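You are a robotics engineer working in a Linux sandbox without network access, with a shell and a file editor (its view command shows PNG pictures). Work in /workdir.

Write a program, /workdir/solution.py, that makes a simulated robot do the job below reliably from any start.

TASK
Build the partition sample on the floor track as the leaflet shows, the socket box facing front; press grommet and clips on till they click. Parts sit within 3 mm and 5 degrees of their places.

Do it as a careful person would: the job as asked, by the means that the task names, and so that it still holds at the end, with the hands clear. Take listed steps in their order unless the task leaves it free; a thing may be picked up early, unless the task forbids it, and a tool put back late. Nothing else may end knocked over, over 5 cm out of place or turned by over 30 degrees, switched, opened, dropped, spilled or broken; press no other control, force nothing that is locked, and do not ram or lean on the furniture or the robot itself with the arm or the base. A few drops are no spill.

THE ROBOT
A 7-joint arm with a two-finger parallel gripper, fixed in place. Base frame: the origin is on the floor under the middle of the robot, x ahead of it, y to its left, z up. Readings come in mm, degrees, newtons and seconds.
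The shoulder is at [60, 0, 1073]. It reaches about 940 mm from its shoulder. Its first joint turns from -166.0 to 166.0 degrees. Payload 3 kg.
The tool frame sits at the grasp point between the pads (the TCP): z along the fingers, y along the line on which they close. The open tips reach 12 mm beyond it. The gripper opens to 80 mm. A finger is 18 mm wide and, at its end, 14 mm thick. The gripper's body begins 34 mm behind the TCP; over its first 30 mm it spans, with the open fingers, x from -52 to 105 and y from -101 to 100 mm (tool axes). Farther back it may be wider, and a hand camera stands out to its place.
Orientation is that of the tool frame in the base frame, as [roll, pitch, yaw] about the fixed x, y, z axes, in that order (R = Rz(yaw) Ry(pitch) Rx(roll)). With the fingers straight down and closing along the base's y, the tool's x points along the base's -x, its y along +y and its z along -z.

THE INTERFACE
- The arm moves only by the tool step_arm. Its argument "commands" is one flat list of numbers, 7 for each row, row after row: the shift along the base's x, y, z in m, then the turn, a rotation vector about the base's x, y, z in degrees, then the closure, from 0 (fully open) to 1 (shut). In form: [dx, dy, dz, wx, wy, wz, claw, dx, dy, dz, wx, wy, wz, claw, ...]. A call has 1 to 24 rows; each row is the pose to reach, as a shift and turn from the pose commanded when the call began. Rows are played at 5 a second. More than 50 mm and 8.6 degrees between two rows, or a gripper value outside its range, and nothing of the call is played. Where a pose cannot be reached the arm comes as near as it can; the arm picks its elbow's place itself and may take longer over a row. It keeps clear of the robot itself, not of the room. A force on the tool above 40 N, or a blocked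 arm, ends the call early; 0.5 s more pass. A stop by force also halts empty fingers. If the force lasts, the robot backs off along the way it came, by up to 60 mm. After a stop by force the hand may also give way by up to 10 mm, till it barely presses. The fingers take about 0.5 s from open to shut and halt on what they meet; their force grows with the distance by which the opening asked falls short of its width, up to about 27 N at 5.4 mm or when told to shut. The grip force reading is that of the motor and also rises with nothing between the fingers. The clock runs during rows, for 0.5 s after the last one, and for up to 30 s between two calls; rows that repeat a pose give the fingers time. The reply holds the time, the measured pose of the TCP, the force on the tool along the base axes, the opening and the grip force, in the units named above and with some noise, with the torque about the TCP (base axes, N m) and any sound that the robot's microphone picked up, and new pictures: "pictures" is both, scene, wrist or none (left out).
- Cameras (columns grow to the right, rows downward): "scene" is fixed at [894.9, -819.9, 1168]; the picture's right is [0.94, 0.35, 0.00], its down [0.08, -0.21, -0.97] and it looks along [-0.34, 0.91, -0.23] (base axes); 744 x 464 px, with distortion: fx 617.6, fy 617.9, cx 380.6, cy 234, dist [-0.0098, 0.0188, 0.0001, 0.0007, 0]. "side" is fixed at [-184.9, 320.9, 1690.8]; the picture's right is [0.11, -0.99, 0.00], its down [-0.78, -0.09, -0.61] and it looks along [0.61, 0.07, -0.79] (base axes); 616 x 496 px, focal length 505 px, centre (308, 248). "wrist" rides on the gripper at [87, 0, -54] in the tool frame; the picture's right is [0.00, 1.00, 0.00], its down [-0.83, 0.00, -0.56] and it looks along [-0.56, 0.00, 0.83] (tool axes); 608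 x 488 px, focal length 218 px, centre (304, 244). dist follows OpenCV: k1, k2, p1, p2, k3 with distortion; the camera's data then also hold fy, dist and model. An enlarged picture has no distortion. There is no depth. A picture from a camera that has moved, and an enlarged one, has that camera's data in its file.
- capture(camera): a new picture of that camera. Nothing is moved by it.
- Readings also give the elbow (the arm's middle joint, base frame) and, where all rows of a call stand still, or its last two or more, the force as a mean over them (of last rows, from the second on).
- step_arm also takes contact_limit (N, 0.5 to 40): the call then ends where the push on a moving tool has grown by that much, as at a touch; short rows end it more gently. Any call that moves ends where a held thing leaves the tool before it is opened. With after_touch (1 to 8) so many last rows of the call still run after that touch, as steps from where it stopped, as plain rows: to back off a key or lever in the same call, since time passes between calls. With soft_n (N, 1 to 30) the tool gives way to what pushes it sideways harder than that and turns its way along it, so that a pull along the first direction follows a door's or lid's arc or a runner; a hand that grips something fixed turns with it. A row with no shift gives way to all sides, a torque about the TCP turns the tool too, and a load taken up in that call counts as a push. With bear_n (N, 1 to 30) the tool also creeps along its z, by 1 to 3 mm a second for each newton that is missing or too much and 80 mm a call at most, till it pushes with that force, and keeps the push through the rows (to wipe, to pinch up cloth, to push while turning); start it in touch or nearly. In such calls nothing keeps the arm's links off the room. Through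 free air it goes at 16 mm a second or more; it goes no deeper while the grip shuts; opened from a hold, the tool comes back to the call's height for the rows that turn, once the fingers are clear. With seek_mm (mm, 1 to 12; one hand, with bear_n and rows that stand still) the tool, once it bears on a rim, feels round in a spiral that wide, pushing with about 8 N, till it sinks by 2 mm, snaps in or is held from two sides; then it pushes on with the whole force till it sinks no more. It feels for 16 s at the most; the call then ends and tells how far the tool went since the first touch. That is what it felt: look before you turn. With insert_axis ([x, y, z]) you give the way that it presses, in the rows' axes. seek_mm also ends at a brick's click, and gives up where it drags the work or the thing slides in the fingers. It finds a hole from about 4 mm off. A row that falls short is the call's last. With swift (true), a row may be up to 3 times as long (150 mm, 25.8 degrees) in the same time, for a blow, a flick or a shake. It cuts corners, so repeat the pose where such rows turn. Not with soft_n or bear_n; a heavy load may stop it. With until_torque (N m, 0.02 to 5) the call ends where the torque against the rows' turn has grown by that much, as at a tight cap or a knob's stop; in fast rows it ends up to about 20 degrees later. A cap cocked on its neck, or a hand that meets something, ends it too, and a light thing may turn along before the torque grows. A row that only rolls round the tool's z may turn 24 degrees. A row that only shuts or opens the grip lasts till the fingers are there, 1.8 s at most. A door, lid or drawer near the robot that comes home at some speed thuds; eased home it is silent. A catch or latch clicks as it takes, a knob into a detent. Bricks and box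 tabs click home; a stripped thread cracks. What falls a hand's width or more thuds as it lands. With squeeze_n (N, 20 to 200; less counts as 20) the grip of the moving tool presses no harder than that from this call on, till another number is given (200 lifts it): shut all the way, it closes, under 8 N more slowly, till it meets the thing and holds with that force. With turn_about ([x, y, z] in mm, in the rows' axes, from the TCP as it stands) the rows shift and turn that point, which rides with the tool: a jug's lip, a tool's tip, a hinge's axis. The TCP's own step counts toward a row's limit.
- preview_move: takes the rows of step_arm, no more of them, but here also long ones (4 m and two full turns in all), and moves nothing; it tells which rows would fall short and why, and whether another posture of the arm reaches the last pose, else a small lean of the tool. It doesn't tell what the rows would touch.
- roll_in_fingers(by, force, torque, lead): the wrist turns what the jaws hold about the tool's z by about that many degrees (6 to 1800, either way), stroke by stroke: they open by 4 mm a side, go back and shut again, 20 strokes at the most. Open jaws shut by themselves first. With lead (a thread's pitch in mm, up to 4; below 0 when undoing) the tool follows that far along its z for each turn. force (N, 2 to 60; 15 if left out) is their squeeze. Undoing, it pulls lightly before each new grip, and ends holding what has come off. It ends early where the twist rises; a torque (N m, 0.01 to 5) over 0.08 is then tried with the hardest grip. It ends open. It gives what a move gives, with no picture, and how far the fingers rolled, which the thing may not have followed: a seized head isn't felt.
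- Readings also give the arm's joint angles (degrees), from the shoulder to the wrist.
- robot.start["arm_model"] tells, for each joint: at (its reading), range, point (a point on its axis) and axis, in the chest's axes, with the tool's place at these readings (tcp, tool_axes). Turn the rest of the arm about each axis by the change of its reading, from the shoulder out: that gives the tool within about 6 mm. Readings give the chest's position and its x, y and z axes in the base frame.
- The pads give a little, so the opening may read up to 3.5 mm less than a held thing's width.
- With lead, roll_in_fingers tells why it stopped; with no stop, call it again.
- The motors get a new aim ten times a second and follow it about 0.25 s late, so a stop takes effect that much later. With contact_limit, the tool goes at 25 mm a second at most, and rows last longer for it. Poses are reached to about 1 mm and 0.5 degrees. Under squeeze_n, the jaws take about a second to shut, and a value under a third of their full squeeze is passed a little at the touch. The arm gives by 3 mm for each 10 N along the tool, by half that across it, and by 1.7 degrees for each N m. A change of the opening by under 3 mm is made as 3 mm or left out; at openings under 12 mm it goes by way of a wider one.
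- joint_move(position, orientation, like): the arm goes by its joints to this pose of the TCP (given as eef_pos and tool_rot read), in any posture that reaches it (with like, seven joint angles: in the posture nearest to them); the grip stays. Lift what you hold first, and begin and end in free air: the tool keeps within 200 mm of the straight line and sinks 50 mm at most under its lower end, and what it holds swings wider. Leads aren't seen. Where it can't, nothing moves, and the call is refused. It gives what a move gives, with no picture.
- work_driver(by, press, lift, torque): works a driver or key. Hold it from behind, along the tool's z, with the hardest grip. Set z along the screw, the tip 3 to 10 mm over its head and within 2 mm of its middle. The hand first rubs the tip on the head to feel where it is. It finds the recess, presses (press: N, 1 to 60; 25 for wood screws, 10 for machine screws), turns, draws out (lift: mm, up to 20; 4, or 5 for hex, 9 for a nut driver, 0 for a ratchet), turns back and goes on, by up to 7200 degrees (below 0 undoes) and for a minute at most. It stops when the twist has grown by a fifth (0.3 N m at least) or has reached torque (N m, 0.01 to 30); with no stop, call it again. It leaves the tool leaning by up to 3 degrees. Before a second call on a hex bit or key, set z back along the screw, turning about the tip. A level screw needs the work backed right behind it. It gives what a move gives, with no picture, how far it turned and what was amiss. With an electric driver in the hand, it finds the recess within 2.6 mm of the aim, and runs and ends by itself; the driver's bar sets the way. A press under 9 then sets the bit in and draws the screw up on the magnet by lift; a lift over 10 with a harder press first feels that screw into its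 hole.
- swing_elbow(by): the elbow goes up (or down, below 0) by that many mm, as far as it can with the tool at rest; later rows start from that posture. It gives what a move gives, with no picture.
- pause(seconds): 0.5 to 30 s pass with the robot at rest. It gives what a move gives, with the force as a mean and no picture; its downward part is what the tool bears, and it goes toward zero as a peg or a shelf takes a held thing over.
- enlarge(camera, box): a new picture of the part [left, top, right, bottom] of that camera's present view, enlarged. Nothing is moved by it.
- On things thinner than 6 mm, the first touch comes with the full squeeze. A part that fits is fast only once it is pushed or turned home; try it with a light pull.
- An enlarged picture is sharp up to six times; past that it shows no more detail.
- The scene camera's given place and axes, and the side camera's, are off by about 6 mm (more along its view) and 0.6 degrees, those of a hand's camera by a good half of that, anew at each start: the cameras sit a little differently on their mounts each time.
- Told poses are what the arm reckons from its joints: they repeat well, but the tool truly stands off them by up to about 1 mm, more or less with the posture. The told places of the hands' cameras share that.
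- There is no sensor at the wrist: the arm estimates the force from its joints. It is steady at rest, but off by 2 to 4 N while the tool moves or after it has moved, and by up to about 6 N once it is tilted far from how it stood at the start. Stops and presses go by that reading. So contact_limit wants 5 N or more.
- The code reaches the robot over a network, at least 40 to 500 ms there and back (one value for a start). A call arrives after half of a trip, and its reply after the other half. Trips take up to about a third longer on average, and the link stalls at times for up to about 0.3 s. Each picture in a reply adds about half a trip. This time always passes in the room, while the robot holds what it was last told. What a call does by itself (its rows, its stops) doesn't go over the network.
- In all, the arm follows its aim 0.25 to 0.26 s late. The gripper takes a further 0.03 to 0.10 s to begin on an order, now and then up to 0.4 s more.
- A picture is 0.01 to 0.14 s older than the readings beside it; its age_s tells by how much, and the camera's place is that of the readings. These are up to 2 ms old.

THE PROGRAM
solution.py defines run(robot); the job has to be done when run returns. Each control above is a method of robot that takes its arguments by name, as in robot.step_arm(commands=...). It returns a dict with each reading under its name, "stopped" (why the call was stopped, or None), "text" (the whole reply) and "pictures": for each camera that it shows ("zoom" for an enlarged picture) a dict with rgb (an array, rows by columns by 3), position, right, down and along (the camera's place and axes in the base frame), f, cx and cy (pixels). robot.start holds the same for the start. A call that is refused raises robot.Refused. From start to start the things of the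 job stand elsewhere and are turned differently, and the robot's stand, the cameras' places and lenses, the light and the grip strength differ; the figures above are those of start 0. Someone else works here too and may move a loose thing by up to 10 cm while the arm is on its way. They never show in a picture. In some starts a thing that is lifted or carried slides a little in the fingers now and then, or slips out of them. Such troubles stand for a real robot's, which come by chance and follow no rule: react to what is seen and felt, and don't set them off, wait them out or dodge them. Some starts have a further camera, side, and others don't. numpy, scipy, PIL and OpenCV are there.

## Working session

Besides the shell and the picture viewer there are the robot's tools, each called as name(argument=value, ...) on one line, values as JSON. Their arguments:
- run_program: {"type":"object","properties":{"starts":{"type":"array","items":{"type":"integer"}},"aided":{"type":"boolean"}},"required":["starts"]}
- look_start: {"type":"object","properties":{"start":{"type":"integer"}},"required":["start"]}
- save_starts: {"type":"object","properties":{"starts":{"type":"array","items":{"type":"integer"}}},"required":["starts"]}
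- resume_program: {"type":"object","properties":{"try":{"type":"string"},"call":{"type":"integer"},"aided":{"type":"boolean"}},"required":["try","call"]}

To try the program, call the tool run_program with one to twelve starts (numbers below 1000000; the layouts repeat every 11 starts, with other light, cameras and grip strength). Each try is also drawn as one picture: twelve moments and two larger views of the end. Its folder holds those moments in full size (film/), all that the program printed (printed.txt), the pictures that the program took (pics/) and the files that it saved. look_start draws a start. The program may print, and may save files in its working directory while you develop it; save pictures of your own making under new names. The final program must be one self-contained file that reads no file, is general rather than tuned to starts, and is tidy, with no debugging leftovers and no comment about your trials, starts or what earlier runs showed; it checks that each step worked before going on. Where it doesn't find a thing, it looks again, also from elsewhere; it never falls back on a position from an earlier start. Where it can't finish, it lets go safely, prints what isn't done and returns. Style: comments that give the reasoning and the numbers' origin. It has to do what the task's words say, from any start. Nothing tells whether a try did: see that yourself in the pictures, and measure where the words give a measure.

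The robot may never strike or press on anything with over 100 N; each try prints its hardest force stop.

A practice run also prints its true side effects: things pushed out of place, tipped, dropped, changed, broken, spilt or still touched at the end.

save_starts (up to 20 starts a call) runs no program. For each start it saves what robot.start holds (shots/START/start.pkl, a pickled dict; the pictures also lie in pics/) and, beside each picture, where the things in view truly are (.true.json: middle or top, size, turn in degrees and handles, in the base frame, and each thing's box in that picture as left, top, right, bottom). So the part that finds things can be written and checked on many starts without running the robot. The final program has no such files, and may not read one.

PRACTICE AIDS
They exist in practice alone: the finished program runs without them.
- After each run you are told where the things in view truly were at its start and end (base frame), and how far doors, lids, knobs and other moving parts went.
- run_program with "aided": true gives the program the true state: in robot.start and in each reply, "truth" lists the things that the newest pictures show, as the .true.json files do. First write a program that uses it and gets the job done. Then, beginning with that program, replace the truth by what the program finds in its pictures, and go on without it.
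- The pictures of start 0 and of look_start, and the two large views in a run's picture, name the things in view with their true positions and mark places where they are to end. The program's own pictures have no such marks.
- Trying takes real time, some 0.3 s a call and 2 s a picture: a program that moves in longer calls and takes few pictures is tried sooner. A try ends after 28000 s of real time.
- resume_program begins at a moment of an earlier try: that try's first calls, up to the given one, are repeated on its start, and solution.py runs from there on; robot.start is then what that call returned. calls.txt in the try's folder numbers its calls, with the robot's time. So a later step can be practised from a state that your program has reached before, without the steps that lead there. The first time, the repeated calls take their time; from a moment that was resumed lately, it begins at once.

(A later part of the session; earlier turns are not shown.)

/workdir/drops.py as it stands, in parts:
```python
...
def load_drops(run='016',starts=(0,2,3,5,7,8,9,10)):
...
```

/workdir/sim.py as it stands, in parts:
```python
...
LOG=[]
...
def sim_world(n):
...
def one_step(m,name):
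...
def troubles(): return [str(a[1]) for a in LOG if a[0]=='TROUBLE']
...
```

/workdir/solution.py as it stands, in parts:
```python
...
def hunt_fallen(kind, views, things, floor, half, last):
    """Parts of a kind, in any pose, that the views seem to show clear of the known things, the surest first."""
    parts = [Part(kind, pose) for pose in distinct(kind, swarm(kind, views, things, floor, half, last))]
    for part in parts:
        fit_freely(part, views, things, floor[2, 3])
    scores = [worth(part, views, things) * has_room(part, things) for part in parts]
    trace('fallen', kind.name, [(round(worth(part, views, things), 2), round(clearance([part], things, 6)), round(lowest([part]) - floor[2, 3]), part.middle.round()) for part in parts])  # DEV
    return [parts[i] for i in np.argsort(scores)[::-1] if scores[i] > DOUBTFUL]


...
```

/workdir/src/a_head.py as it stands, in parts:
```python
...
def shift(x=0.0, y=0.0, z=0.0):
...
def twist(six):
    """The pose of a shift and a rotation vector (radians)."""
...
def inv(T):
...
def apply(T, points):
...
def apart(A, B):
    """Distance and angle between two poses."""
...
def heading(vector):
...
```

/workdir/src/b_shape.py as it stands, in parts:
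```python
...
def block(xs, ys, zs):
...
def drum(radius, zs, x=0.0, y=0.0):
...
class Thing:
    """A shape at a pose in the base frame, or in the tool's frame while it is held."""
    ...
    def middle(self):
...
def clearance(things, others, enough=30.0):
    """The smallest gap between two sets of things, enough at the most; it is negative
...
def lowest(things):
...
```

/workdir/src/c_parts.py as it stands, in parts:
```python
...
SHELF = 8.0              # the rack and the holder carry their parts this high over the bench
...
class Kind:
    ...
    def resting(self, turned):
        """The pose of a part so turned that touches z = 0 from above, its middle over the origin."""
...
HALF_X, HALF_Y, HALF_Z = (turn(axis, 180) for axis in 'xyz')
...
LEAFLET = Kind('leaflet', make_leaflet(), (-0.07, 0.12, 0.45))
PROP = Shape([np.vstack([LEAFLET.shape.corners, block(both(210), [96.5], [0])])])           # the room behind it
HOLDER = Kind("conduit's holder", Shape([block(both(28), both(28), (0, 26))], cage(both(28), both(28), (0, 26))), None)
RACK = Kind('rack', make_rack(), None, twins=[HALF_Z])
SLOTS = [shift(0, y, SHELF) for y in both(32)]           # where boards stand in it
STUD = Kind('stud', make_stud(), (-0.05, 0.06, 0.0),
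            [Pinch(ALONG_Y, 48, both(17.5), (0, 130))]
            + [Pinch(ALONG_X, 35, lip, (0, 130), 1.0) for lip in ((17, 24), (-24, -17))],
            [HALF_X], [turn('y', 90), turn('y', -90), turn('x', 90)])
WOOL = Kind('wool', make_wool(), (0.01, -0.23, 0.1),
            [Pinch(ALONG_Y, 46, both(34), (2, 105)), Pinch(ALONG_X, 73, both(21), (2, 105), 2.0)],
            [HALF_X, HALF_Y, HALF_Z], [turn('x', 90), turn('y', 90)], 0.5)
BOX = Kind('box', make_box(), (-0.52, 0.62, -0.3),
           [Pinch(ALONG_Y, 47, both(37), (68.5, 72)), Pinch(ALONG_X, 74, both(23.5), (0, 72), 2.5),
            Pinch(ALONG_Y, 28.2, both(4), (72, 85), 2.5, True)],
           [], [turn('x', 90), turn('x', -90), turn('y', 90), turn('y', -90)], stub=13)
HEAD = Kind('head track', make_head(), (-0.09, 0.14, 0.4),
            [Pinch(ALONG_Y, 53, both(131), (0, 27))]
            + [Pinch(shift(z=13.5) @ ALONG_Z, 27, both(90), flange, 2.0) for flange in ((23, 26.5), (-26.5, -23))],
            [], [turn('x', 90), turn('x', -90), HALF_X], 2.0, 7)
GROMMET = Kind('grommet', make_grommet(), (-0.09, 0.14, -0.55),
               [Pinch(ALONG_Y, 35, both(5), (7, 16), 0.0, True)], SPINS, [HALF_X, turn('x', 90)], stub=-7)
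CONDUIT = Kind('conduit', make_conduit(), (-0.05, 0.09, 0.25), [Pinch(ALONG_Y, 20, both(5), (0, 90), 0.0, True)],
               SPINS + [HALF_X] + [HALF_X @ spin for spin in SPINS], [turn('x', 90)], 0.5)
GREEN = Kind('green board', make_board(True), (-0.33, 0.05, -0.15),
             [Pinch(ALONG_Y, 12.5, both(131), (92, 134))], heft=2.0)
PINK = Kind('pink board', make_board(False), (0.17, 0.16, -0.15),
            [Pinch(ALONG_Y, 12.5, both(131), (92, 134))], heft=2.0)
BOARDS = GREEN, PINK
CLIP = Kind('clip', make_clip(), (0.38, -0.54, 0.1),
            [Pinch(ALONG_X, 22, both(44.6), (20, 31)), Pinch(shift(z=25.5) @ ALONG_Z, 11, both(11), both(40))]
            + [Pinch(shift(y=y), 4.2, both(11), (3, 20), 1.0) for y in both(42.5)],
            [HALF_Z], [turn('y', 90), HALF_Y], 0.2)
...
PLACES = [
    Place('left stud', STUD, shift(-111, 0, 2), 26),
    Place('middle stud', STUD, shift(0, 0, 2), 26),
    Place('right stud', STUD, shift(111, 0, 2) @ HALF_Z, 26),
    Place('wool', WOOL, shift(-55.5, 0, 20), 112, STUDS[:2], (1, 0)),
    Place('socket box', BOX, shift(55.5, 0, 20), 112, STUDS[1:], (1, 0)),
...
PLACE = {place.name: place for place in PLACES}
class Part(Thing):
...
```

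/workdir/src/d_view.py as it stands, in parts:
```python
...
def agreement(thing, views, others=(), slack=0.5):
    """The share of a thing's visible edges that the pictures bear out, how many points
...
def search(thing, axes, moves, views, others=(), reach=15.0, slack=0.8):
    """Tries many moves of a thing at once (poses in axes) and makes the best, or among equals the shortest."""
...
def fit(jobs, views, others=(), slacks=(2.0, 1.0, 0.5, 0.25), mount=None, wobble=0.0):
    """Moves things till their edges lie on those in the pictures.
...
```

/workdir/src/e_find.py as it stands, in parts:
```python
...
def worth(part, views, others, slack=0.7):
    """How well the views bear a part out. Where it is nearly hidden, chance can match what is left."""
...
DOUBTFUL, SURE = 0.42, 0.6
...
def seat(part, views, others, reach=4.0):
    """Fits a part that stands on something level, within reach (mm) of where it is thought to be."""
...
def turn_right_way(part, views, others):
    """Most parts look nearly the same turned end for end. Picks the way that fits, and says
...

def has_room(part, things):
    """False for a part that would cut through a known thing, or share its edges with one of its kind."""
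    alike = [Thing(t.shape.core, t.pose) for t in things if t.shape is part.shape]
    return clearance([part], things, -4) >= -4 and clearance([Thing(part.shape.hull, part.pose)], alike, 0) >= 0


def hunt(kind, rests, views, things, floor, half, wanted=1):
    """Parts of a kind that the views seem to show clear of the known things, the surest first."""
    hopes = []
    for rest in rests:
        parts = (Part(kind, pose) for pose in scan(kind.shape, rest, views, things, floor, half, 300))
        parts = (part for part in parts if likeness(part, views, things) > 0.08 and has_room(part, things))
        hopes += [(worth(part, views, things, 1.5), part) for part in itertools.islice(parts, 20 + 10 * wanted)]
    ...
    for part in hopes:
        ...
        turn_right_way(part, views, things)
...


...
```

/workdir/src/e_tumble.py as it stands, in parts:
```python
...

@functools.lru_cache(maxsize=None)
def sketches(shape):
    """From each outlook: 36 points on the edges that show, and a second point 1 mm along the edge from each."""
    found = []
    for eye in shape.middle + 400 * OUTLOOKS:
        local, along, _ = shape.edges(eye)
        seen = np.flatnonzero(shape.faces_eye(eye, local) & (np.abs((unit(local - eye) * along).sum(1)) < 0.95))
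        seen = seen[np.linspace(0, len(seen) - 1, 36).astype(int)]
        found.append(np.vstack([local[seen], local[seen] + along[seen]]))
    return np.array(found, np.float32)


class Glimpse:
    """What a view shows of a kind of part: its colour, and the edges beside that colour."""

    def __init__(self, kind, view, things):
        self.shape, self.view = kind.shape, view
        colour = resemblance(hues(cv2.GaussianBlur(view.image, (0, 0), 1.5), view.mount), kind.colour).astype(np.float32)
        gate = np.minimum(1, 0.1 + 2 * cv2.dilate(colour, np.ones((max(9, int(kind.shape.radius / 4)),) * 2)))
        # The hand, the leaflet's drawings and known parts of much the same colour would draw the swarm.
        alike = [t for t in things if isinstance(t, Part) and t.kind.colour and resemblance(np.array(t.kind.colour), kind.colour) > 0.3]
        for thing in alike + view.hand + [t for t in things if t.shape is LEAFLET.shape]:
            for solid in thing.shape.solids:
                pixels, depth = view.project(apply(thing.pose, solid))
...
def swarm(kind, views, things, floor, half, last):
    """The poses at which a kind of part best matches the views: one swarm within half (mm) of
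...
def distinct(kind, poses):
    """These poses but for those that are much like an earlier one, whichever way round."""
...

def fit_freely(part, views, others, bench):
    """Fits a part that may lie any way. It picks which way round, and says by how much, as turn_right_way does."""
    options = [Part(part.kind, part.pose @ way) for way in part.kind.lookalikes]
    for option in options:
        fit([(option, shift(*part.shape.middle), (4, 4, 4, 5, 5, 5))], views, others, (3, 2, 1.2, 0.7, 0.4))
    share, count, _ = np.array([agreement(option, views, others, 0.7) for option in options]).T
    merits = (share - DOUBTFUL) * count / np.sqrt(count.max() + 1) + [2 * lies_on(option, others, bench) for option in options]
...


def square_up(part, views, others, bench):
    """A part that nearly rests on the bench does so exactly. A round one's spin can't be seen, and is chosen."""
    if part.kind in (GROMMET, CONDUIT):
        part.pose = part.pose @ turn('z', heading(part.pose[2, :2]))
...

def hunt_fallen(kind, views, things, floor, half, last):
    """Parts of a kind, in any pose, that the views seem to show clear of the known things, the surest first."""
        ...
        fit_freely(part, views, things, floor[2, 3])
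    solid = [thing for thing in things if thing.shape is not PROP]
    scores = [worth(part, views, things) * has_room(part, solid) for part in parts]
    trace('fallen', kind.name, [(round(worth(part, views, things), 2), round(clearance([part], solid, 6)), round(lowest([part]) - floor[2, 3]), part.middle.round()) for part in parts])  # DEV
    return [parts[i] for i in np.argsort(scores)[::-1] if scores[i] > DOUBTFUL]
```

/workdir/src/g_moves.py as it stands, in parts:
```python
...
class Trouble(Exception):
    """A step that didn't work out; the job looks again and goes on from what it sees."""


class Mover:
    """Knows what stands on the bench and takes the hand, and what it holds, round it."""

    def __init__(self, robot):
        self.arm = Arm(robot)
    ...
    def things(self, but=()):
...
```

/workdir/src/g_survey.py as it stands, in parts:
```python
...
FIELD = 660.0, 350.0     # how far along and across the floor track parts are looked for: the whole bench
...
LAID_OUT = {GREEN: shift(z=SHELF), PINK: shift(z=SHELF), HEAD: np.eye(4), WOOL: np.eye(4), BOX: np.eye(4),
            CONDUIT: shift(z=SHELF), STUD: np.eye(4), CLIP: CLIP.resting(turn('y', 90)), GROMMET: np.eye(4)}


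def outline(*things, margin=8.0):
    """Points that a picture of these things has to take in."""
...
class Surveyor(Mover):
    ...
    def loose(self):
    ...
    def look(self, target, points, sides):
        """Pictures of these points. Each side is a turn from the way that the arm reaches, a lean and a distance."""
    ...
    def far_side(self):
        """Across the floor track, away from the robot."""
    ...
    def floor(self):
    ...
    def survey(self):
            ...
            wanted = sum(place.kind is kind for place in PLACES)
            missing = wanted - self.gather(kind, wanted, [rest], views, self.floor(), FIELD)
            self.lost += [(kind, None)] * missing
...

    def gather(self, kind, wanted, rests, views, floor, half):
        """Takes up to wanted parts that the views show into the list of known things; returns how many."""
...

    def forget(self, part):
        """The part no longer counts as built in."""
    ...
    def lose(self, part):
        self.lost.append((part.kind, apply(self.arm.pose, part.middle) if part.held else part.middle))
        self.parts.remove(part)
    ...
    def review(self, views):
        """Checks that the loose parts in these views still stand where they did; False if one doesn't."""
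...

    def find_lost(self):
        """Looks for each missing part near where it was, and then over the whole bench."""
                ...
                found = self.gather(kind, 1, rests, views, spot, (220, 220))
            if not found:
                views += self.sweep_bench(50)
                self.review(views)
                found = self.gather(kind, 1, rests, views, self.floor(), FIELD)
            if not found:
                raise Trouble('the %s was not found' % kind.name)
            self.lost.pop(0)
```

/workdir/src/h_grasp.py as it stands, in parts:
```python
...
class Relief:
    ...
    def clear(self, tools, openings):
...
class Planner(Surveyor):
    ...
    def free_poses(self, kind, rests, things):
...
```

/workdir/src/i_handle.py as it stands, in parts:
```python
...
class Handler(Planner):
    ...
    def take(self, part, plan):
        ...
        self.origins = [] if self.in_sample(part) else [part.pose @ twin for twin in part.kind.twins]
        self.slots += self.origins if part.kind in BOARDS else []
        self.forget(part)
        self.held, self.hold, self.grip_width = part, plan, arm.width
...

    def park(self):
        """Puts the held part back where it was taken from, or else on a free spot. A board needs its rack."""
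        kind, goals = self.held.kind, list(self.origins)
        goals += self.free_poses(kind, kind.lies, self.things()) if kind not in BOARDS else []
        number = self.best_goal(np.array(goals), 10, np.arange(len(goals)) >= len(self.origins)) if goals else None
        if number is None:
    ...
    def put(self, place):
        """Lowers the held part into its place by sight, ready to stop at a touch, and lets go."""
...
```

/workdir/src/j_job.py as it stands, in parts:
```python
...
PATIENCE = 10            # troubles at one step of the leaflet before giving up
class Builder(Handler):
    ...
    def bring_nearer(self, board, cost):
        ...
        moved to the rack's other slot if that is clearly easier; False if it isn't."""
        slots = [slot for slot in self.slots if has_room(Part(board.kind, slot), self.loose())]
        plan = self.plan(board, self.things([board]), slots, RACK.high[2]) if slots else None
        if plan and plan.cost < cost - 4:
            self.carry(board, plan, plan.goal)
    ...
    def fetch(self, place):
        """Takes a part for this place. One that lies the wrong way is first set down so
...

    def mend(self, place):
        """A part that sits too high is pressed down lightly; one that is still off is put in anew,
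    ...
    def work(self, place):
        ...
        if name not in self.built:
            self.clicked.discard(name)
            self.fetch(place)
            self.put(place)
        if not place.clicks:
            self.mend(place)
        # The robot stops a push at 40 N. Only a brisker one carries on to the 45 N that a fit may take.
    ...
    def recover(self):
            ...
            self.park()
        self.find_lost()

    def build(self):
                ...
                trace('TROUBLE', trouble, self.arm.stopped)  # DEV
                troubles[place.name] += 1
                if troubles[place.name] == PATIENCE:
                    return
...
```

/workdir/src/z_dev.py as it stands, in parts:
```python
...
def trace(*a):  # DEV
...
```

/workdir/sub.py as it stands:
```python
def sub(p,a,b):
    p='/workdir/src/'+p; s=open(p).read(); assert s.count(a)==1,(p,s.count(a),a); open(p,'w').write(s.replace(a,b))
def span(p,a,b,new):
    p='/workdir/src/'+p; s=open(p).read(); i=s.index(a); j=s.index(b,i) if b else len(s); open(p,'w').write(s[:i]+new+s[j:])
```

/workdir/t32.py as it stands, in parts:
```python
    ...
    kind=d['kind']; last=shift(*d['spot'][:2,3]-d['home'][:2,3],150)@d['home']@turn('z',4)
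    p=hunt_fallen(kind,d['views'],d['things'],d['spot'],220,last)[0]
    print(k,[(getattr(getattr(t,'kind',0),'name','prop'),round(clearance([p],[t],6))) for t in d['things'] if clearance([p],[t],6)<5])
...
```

View /workdir/v/a.png

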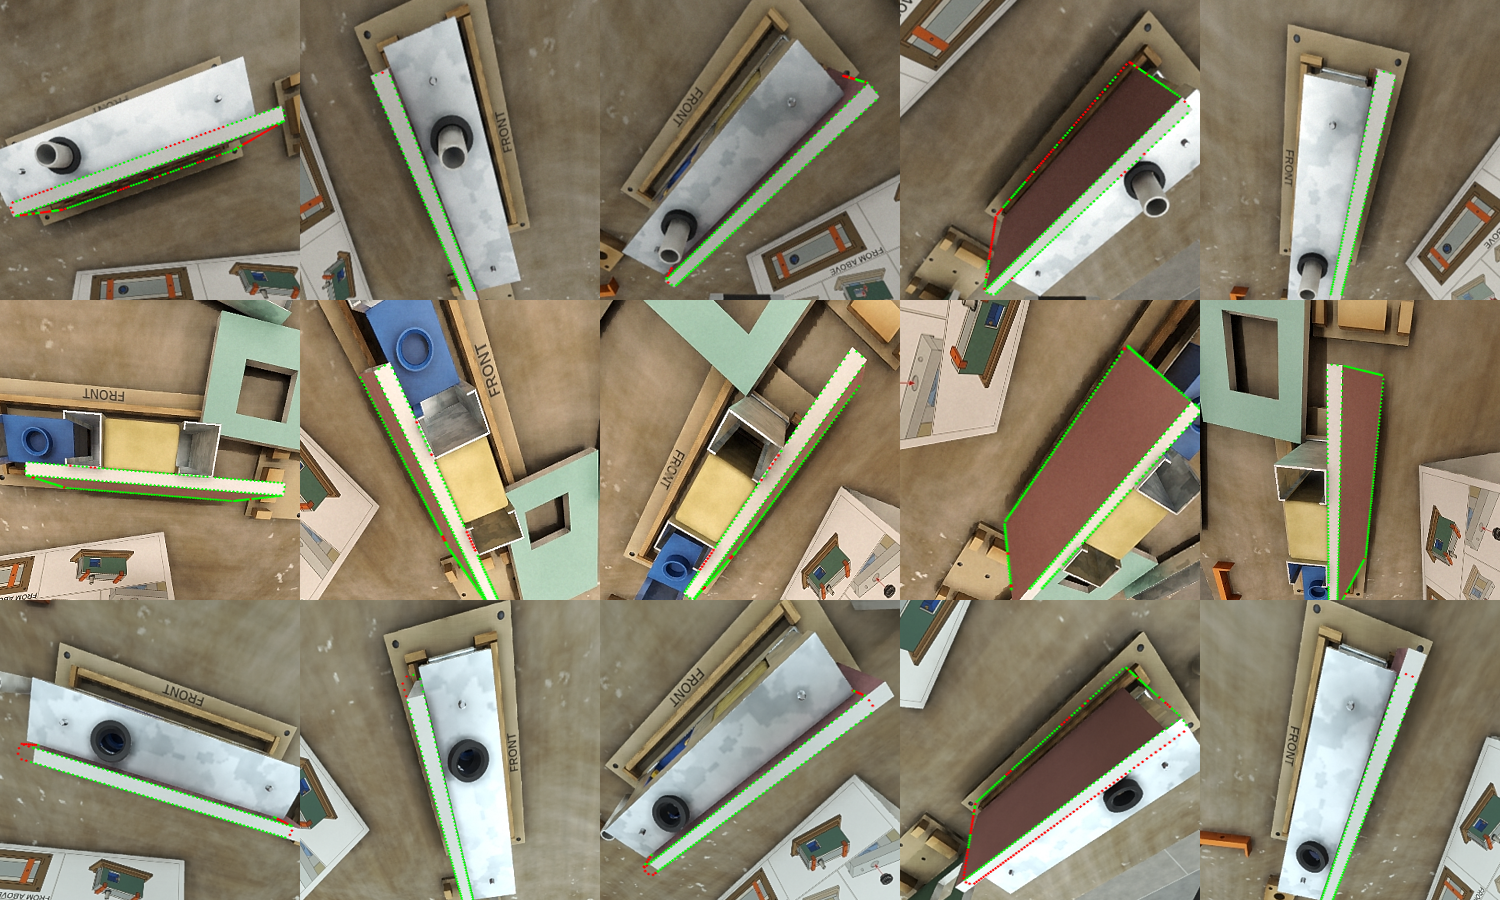

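```bash
cd /workdir && cat > e1.py <<'EOF'
from sub import *
span('e_find.py','def has_room','def hunt(','''def is_new(part, things):
    """False for a part that would share its edges with a known one of its kind."""
    alike = [Thing(t.shape.core, t.pose) for t in things if t.shape is part.shape]
    return clearance([Thing(part.shape.hull, part.pose)], alike, 0) >= 0


def has_room(part, things):
    return clearance([part], things, -4) >= -4 and is_new(part, things)


''')
sub('e_tumble.py','''def fit_freely(part, views, others, bench):
    """Fits a part that may lie any way. It picks which way round, and says by how much, as turn_right_way does."""
    options = [Part(part.kind, part.pose @ way) for way in part.kind.lookalikes]
    for option in options:
        fit([(option, shift(*part.shape.middle), (4, 4, 4, 5, 5, 5))], views, others, (3, 2, 1.2, 0.7, 0.4))
''','''@functools.lru_cache(maxsize=None)
def jogs(shape):
    """Moves of up to 18 mm that keep some edges in place: along an axis, or about an edge of the shape's box."""
    moves, size = [], shape.high - shape.low
    for axis, way in itertools.product(np.eye(3), np.linspace(-18, 18, 25)):
        moves.append(shift(*way * axis))
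        for corner in block(*zip(shape.low, shape.high)):
            if corner @ axis == shape.low @ axis:
                moves.append(shift(*corner) @ twist(np.r_[0, 0, 0, way * axis / max(40, max(size * (1 - axis)))]) @ shift(*-corner))
    return np.array(moves)


def fit_freely(part, views, others, bench):
    """Fits a part that may lie any way. It picks which way round, and says by how much, as turn_right_way does."""
    def refine(option):
        fit([(option, shift(*part.shape.middle), (4, 4, 4, 5, 5, 5))], views, others, (3, 2, 1.2, 0.7, 0.4))
        return option

    refine(part)
    for _ in range(3):           # some of its edges may have settled on a neighbour's
        search(part, np.eye(4), jogs(part.shape), views, others, 20, 1.2)
    options = [refine(Part(part.kind, part.pose @ way)) for way in part.kind.lookalikes]
''')
sub('e_tumble.py','''    solid = [thing for thing in things if thing.shape is not PROP]
    scores = [worth(part, views, things) * has_room(part, solid) for part in parts]
''','''    # It may have pushed a known thing aside, so cutting through one only counts against it.
    scores = [worth(part, views, things) * is_new(part, things) * (3 + has_room(part, things)) / 4 for part in parts]
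''')
sub('e_tumble.py','round(clearance([part], solid, 6))','round(clearance([part], things, 6))')
sub('e_tumble.py','''parts of a kind, in any pose''' if 0 else '''    return [parts[i] for i in np.argsort(scores)[::-1] if scores[i] > DOUBTFUL]
''','''    parts = [parts[i] for i in np.argsort(scores)[::-1] if scores[i] > DOUBTFUL]
    return [Part(kind, pose) for pose in distinct(kind, [part.pose for part in parts])]
''')
EOF
python3 e1.py
(python3 t31.py $(seq 0 2 36) > v/o1.txt 2>&1 & python3 t31.py $(seq 1 2 37) > v/o2.txt 2>&1; wait); sort -n v/o1.txt v/o2.txt | cut -c1-110
```

```text
0 grommet off 1 tilt 0 | err 1.4 tilt 1 w 0.75 lead 5.0 15s
1 conduit off 106 tilt 90 | err 1.0 tilt 90 w 0.84 lead inf 11s
2 green board off 208 tilt 90 | err 1.0 tilt 91 w 0.78 lead 3.2 16s
3 pink board off 96 tilt 99 | err 1.5 tilt 82 w 0.81 lead inf 17s
4 left clip off 149 tilt 90 | err 1.7 tilt 89 w 0.81 lead 11.5 17s
5 green board off 353 tilt 170  14s
6 pink board off 3 tilt 3 | err 1.3 tilt 3 w 0.72 lead inf 14s
8 right stud off 242 tilt 90 | err 1.3 tilt 90 w 0.64 | err 328.6 tilt 90 w 0.78 lead 4.8 27s
9 wool off 103 tilt 90 | err 0.3 tilt 91 w 0.69 lead inf 17s
10 socket box off 62 tilt 0 | err 1.3 tilt 0 w 0.79 lead 1.8 21s
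11 head track off 2 tilt 0 | err 1.0 tilt 1 w 0.87 | err 22.5 tilt 179 w 0.79 lead 5.8 22s
12 conduit off 4 tilt 0 | err 0.9 tilt 0 w 0.82 lead inf 10s
13 head track off 62 tilt 164 | err 1.3 tilt 165 w 0.76 | err 4.4 tilt 151 w 0.44 lead 4.6 21s
14 conduit off 7 tilt 0 | err 0.7 tilt 0 w 0.82 | err 258.7 tilt 91 w 0.68 lead inf 10s
15 green board off 93 tilt 104 | err 0.7 tilt 104 w 0.85 lead 3.5 16s
16 pink board off 22 tilt 16 | err 1.4 tilt 16 w 0.86 lead inf 13s
17 left clip off 120 tilt 90 | err 0.8 tilt 90 w 0.84 | err 5.2 tilt 90 w 0.45 lead 14.3 16s
18 right stud off 72 tilt 90 | err 1.3 tilt 89 w 0.70 lead 7.9 23s
19 socket box off 91 tilt 28 | err 0.5 tilt 28 w 0.66 lead 1.5 23s
20 head track off 11 tilt 0 | err 0.7 tilt 0 w 0.86 lead 6.0 23s
21 grommet off 13 tilt 0 | err 0.6 tilt 1 w 0.71 lead 4.6 14s
22 conduit off 65 tilt 90 | err 0.6 tilt 90 w 0.87 | err 13.4 tilt 63 w 0.43 lead inf 10s
23 head track off 168 tilt 164 | err 1.2 tilt 163 w 0.85 | err 64.6 tilt 163 w 0.53 lead 6.0 27s
24 grommet off 135 tilt 0 | err 1.4 tilt 2 w 0.62 lead 4.0 17s
25 conduit off 29 tilt 50 | err 0.6 tilt 50 w 0.86 | err 275.3 tilt 105 w 0.43 lead inf 11s
26 green board off 92 tilt 96 | err 0.8 tilt 95 w 0.85 lead 4.1 15s
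27 pink board off 76 tilt 105 | err 0.8 tilt 75 w 0.86 lead inf 15s
28 left clip off 11 tilt 12 | err 0.3 tilt 13 w 0.80 lead 10.3 13s
29 green board off 345 tilt 90  13s
30 pink board off 67 tilt 4 | err 0.7 tilt 4 w 0.85 lead inf 14s
31 grommet off 3 tilt 22 | err 1.1 tilt 22 w 0.80 lead 4.4 16s
32 conduit off 2 tilt 0 | err 2.1 tilt 0 w 0.83 | err 270.9 tilt 91 w 0.73 lead inf 10s
33 green board off 5 tilt 0 | err 1.4 tilt 0 w 0.88 lead 3.3 12s
34 pink board off 15 tilt 3 | err 1.7 tilt 3 w 0.75 lead inf 13s
35 left clip off 120 tilt 180 | err 2.4 tilt 180 w 0.77 | err 19.1 tilt 1 w 0.65 lead 10.5 15s
```

```bash
cd /workdir && cat > e1.py <<'EOF'
from sub import *
span('e_tumble.py','def hunt_fallen',None,'''def credence(part, views, things):
    """As worth. A fallen part may have pushed a known thing aside, so cutting through one only counts against it."""
    return worth(part, views, things) * is_new(part, things) * (3 + has_room(part, things)) / 4


def hunt_fallen(kind, rests, views, things, floor, half, last):
    """Parts of a kind, at rest or in any other pose, that the views seem to show, the surest first."""
    poses = [part.pose for part in hunt(kind, rests, views, things, floor, (half, half))]
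    parts = [Part(kind, pose) for pose in distinct(kind, poses + swarm(kind, views, things, floor, half, last))]
    for part in parts:
        fit_freely(part, views, things, floor[2, 3])
    scores = [credence(part, views, things) for part in parts]
    trace('fallen', kind.name, [(round(score, 2), round(clearance([part], things, 6)), round(lowest([part]) - floor[2, 3]), part.middle.round()) for part, score in zip(parts, scores)])  # DEV
    poses = [parts[i].pose for i in np.argsort(scores)[::-1] if scores[i] > DOUBTFUL]
    return [Part(kind, pose) for pose in distinct(kind, poses)]


''')
span('g_survey.py','    def gather(','    def forget(','''    def gather(self, kind, wanted, rest, views):
        """Takes up to wanted parts that the views show into the list of known things; returns how many."""
        count = 0
        for part in hunt(kind, [rest], views, self.things(), self.floor(), FIELD, wanted):
            if count < wanted and self.inspect(part, views):
                count += 1
                self.note(part, views)
        return count

    def look_closer(self, part, turned):
        return self.look(part.middle, outline(part, margin=20), [(turned, -5, 270)])

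    def inspect(self, part, views):
        """Looks closer, from side after side, till it is clear that a part is there and which way round."""
        others, close = self.things(), []
        for turned in SIDES + (None,):
            lead = turn_right_way(part, views + close, others)
            score = worth(part, close or views, others)
            trace('inspect', part.kind.name, '%.2f lead %.1f' % (score, lead), [v.number for v in close])  # DEV
            if score > SURE and lead > 2 or turned is None or len(close) > 1 and lead > 2:
                return score > DOUBTFUL + 0.05
            close += self.look_closer(part, turned)
            seat(part, views + close, others)

    def examine(self, part, views):
        """The same for a part that may lie any way; returns its credence."""
        others, close = self.things(), []
        for turned in SIDES:
            close += self.look_closer(part, turned)
            if len(close) > 1 and (fit_freely(part, views + close, others, self.bench) > 2
                                   or credence(part, close, others) < DOUBTFUL):
                break
        square_up(part, views + close, others, self.bench)
        trace('examine', part.kind.name, '%.2f' % credence(part, close or views, others), apply(inv(self.home), part.middle), 'up', part.pose[2, :3], 'low %.1f' % (lowest([part]) - self.bench), [v.number for v in close])  # DEV
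        return credence(part, close or views, others)

    def on_shelf(self, part):
        return part.pose[2, 2] > 0.995 and abs(part.pose[2, 3] - self.bench - SHELF) < 3

    def note(self, part, views):
        """Adds a part to the known things, and the rack or the holder that it stands in."""
        self.parts.append(part)
        trace('found', part.kind.name, part.middle, heading(part.pose[:3, 0]), part.pose[2, :3])  # DEV
        if part.kind is CONDUIT and self.on_shelf(part):
            spot = shift(*part.middle[:2], self.bench)
            self.fixtures += hunt(HOLDER, [np.eye(4)], views, self.fixtures, spot, (6, 6))[:1]
        if part.kind in BOARDS and self.on_shelf(part) and not any(t.shape is RACK.shape for t in self.fixtures):
            racks = [Part(RACK, part.pose @ inv(slot)) for slot in SLOTS]
            self.fixtures.append(max(racks, key=lambda rack: agreement(rack, views, self.things(), 1.5).share))
        if part.kind is PINK and part.pose[:3, 0] @ self.home[:3, 0] < 0:
            part.pose = part.pose @ HALF_Z       # it looks the same both ways; leave it as it stands

''')
sub('g_survey.py','self.gather(kind, wanted, [rest], views, self.floor(), FIELD)','self.gather(kind, wanted, rest, views)')
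sub('g_survey.py','''GROMMET: np.eye(4)}
''','''GROMMET: np.eye(4)}
SIDES = 0, 70, -70, 140  # from where to look at a thing in turn, in degrees from the way that the arm reaches
''')
sub('g_survey.py','apply(self.arm.pose, part.middle) if part.held else part.middle))','self.arm.pose @ part.pose if part.held else part.pose))')
span('g_survey.py','    def find_lost(',None,'''    def seek(self, kind, last):
        """Looks for a part under the pose that it had last, and then tile by tile over the bench.
        A doubtful match is only taken if there is no better one anywhere; False if there is none."""
        tiles = [apply(self.floor(), (along, 0, 0)) + across * self.far_side() for along in (0, -400, 400) for across in (-110, 190)]
        if last is not None:
            under = np.r_[apply(last, kind.shape.middle)[:2], self.bench]
            tiles = [under] + sorted(tiles, key=lambda tile: np.linalg.norm(tile - under))
        rests = [kind.resting(rest) for rest in kind.rests] + [LAID_OUT[kind]] * (kind in (GREEN, PINK, CONDUIT))
        best, found = DOUBTFUL + 0.05, None
        for tile in tiles:
            sides = [(turned, lean, 400) for turned, lean in ((0, 20), (60, -5), (-60, -5), (150, 0))]
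            views = self.look(tile, tile + drum(220, (0, 150)), sides)
            for part in hunt_fallen(kind, rests, views, self.things(), shift(*tile), 230, last)[:2] if views else ():
                score = self.examine(part, views) if best < SURE else 0
                if score > best:
                    best, found = score, (part, views)
            if best > SURE:
                break
        if found:
            self.note(*found)
            self.review(found[1])        # only now, as the part may hide others
        return bool(found)

    def find_lost(self):
        while self.lost:
            if not self.seek(*self.lost[0]):
                raise Trouble('the %s was not found' % self.lost[0][0].name, 4)
            self.lost.pop(0)


''')
sub('g_moves.py','''    """A step that didn't work out; the job looks again and goes on from what it sees."""
''','''    """A step that didn't work out; the job looks again and goes on from what it sees.
    weight: how much of the patience it uses up."""

    def __init__(self, text, weight=1):
        super().__init__(text)
        self.weight = weight
''')
sub('j_job.py','''                troubles[place.name] += 1
                if troubles[place.name] == PATIENCE:''','''                troubles[place.name] += trouble.weight
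                if troubles[place.name] >= PATIENCE:''')
sub('i_handle.py','''        self.slots += self.origins if part.kind in BOARDS else []
''','''        self.slots += self.origins if part.kind in BOARDS and self.on_shelf(part) else []
''')
sub('i_handle.py','''        kind, goals = self.held.kind, list(self.origins)
        goals += self.free_poses(kind, kind.lies, self.things()) if kind not in BOARDS else []
''','''        kind = self.held.kind
        goals = self.free_slots(kind) if kind in BOARDS else self.origins + self.free_poses(kind, kind.lies, self.things())
''')
sub('i_handle.py','''    def park(self):''','''    def free_slots(self, kind):
        return [slot for slot in self.slots if has_room(Part(kind, slot), self.loose())]

    def park(self):''')
sub('j_job.py','''        slots = [slot for slot in self.slots if has_room(Part(board.kind, slot), self.loose())]
        plan = self.plan(board, self.things([board]), slots, RACK.high[2]) if slots else None
''','''        slots = self.free_slots(board.kind)
        plan = self.plan(board, self.things([board]), slots, RACK.shape.high[2] - SHELF) if slots else None
''')
sub('j_job.py','''    def mend(self, place):''','''    def adopt(self, place):
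        """A part that slipped may have fallen into its place; False if none has."""
        for part, twin in itertools.product(self.loose(), place.kind.twins):
            way, angle = apart(part.pose @ twin, self.home @ place.pose)
            if part.kind is place.kind and way < 3 + place.loose / 3 and angle < (16 if len(place.kind.twins) > 4 else 5):
                part.pose, self.built[place.name] = part.pose @ twin, part
                return True
        return False

    def mend(self, place):''')
sub('j_job.py','''            self.clicked.discard(name)
            self.fetch(place)
            self.put(place)
''','''            self.clicked.discard(name)
            if place.clicks or not self.adopt(place):
                self.fetch(place)
                self.put(place)
''')
EOF
python3 e1.py; sed -i "s/hunt_fallen(kind,d\['views'\]/hunt_fallen(kind,[kind.resting(r) for r in kind.rests],d['views']/" t31.py t32.py; ./build.sh; sed -n '/def set_down/,/def best_goal/p' src/i_handle.py | head -3
```

```text
    def set_down(self, goal, lies):
        """Puts the held part on the bench at goal, from which it settles to lies."""
        arm, part = self.arm, self.held
```

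```bash
cd /workdir && cat > e1.py <<'EOF'
from sub import *
span('j_job.py','    def adopt(','    def mend(','''    def adopt(self, part):
        """A part that slipped may have fallen into its place. A round one's twins are 30 degrees apart."""
        for place, twin in itertools.product(PLACES, part.kind.twins):
            way, angle = apart(part.pose @ twin, self.home @ place.pose)
            if place.kind is part.kind and place.name not in self.built and way < 3 + place.loose * place.clicks and angle < 16:
                if angle < 5 or part.kind in ROUND:
                    part.pose, self.built[place.name] = part.pose @ twin, part
                    self.clicked.discard(place.name)

''')
sub('j_job.py','''            if place.clicks or not self.adopt(place):
                self.fetch(place)
                self.put(place)
''','''            self.fetch(place)
            self.put(place)
''')
sub('j_job.py','''        self.find_lost()
''','''        while self.lost:
            self.adopt(self.seek(*self.lost[0]))
            self.lost.pop(0)
''')
span('g_survey.py','''        if found:
            self.note(*found)''',None,'''        if not found:
            raise Trouble('the %s was not found' % kind.name, 4)
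        self.note(*found)
        self.review(found[1])            # only now, as the part may hide others
        return found[0]


''')
sub('g_survey.py','is no better one anywhere; False if there is none."""','is no better one anywhere."""')
sub('c_parts.py','BOARDS = GREEN, PINK\n','BOARDS, ROUND = (GREEN, PINK), (GROMMET, CONDUIT)\n')
sub('e_tumble.py','part.kind in (GROMMET, CONDUIT)','part.kind in ROUND')
EOF
python3 e1.py; ./build.sh
cat > t35.py <<'EOF'
"""planner on the fallen poses"""
from sim import *
from drops import load_drops
import drops
sel=[int(a) for a in sys.argv[1:]]
for k,d in enumerate(load_drops()):
    if sel and k not in sel or not d['truth'] or k in (5,29): continue
    m,B=sim_world(d['n']); place=PLACE[d['name']]; kind=place.kind
    KK={getattr(dev,n).name:getattr(dev,n) for n in 'BASE LEAFLET HOLDER STUD WOOL BOX HEAD GROMMET CONDUIT GREEN PINK CLIP RACK'.split()}
    T=[Part(KK[t.kind.name],t.pose) if hasattr(t,'kind') else Thing(PROP,t.pose) for t in d['things']]
    m.parts=[t for t in T if hasattr(t,'kind') and t.kind.pinches]; m.fixtures=[t for t in T if t not in m.parts]
    m.base=m.fixtures[0]; m.home=m.base.pose=d['home']; m.bench=d['bench']
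    for p in list(m.parts):
        for pl in PLACES:
            if pl.kind is p.kind and max(apart(p.pose,m.home@pl.pose))<5: m.built[pl.name]=p; m.clicked.add(pl.name)
    for p in m.loose():
        if p.kind is kind: m.fixtures.append(Thing(p.shape,p.pose)); m.parts.remove(p)
    m.slots=[t.pose@s for t in m.fixtures if t.shape is RACK.shape for s in SLOTS]
    p=Part(kind,pickle.load(open(f'v/fallen{k}.pkl','rb'))); square_up(p,[],[],m.bench); m.parts.append(p); m.adopt(p)
    where=apply(inv(m.home),p.middle).round(); up=p.pose[2,:3].round(2); LOG.clear(); t=time.time(); dev.PATIENCE=3
    if any(g not in m.built for g in place.guides):
        for g in place.guides:
            if g not in m.built: q=Part(PLACE[g].kind,m.home@PLACE[g].pose); m.parts.append(q); m.built[g]=q
    ad=p in m.built.values()
    ok=one_step(m,place.name)
    print(k,place.name,'OK' if ok else 'FAIL','adopted'*ad,where,'up',up,len(m.takes),'takes',[x[1].split()[1] for x in m.takes],'%.0fs'%(time.time()-t),troubles()[:2],flush=True)
EOF
(python3 t35.py $(seq 0 2 36) > v/o1.txt 2>&1 & python3 t35.py $(seq 1 2 37) > v/o2.txt 2>&1; wait); sort -n v/o1.txt v/o2.txt | cut -c1-200
```

```text
0 grommet OK  [ 210. -116.  -10.] up [0. 0. 1.] 1 takes ['5.7'] 3s []
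1 conduit OK  [220.  95.  -8.] up [ 1.  0. -0.] 2 takes ['15.5', '1.7'] 4s []
2 green board FAIL  [ -82. -215.  -12.] up [ 0.   -1.   -0.01] 2 takes ['3.0', '2.1'] 14s ['there was no way to take the green board', 'there was no way to take the green board']
3 pink board FAIL  [ -7. 140.   2.] up [-0.03 -0.99  0.15] 1 takes ['3.3'] 6s ['there was no way to take the pink board', 'there was no way to take the pink board']
4 left clip OK  [-412.  -52.   -7.] up [-1. -0.  0.] 2 takes ['14.8', '2.7'] 10s []
6 pink board OK  [-13.  35.  87.] up [-0.    0.04  1.  ] 1 takes ['3.2'] 4s []
8 right stud FAIL  [-127.  221.   -0.] up [ 1. -0.  0.] 0 takes [] 13s ['there was no way to take the stud', 'there was no way to take the stud']
9 wool OK  [ -6. 190.  18.] up [-1.  0. -0.] 2 takes ['1.4', '10.7'] 24s []
10 socket box OK  [239. 208.  25.] up [ 0. -0.  1.] 1 takes ['4.4'] 5s []
11 head track OK  [  -6. -116.   -1.] up [0.   0.02 1.  ] 1 takes ['13.3'] 6s []
12 conduit OK  [260. -23.  27.] up [ 0. -0.  1.] 1 takes ['1.6'] 2s []
13 head track FAIL  [ -95. -202.   -1.] up [-0.    0.26 -0.96] 1 takes ['3.7'] 6s ['there was no way to take the head track', 'there was no way to take the head track']
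14 conduit OK  [278. -27.  53.] up [ 0. -0.  1.] 1 takes ['1.6'] 1s []
15 green board FAIL  [-263.  -76.   12.] up [ 0.05  0.97 -0.24] 0 takes [] 2s ['there was no way to take the green board', 'there was no way to take the green board']
16 pink board OK  [-73.  43.  66.] up [ 0.   -0.28  0.96] 1 takes ['8.7'] 5s []
17 left clip OK  [-380. -158.    2.] up [-0.97  0.22 -0.  ] 2 takes ['16.4', '2.6'] 10s []
18 right stud OK  [-82. 140.  -0.] up [ 1. -0.  0.] 3 takes ['1.3', '12.7', '1.6'] 174s ['there was no way to take the stud']
19 socket box OK  [ 98. 108.  31.] up [-0.02 -0.46  0.89] 1 takes ['5.6'] 5s []
20 head track OK  [  10. -142.   -1.] up [-0.  0.  1.] 1 takes ['5.0'] 3s []
21 grommet OK  [298.  37. -10.] up [ 0. -0.  1.] 1 takes ['5.6'] 5s []
22 conduit OK  [186. -64.  -8.] up [ 1.  0. -0.] 2 takes ['5.3', '12.8'] 10s []
23 head track FAIL  [-163. -159.   -2.] up [ 0.    0.3  -0.95] 3 takes ['7.2', '2.7', '3.6'] 12s ['there was no way to take the head track', 'there was no way to take the head track']
24 grommet OK  [  5. 187. -10.] up [ 0. -0.  1.] 1 takes ['5.8'] 3s []
25 conduit OK  [109.   5. 128.] up [0.77 0.   0.64] 1 takes ['4.9'] 2s []
26 green board FAIL  [-266.  -67.   19.] up [ 0.04  1.   -0.09] 0 takes [] 1s ['there was no way to take the green board', 'there was no way to take the green board']
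27 pink board FAIL  [-296.  145.    5.] up [ 0.   -0.97  0.25] 0 takes [] 1s ['there was no way to take the pink board', 'there was no way to take the pink board']
28 left clip OK  [-262.  -99.   25.] up [-0.1  -0.19  0.98] 1 takes ['2.8'] 4s []
30 pink board OK  [-180.   57.   75.] up [-0.06  0.    1.  ] 1 takes ['3.2'] 2s []
31 grommet OK  [ 56.   4. 139.] up [ 0.37 -0.    0.93] 1 takes ['6.9'] 6s []
32 conduit OK  [199.  -9.  27.] up [0. 0. 1.] 1 takes ['1.6'] 1s []
33 green board OK  [-318.   -0.   79.] up [ 0. -0.  1.] 1 takes ['3.1'] 2s []
34 pink board OK  [-16.  35.  87.] up [-0.    0.05  1.  ] 1 takes ['3.4'] 2s []
35 left clip OK  [269. 121.  -3.] up [-0. -0. -1.] 3 takes ['12.3', '14.8', '2.9'] 26s []
```

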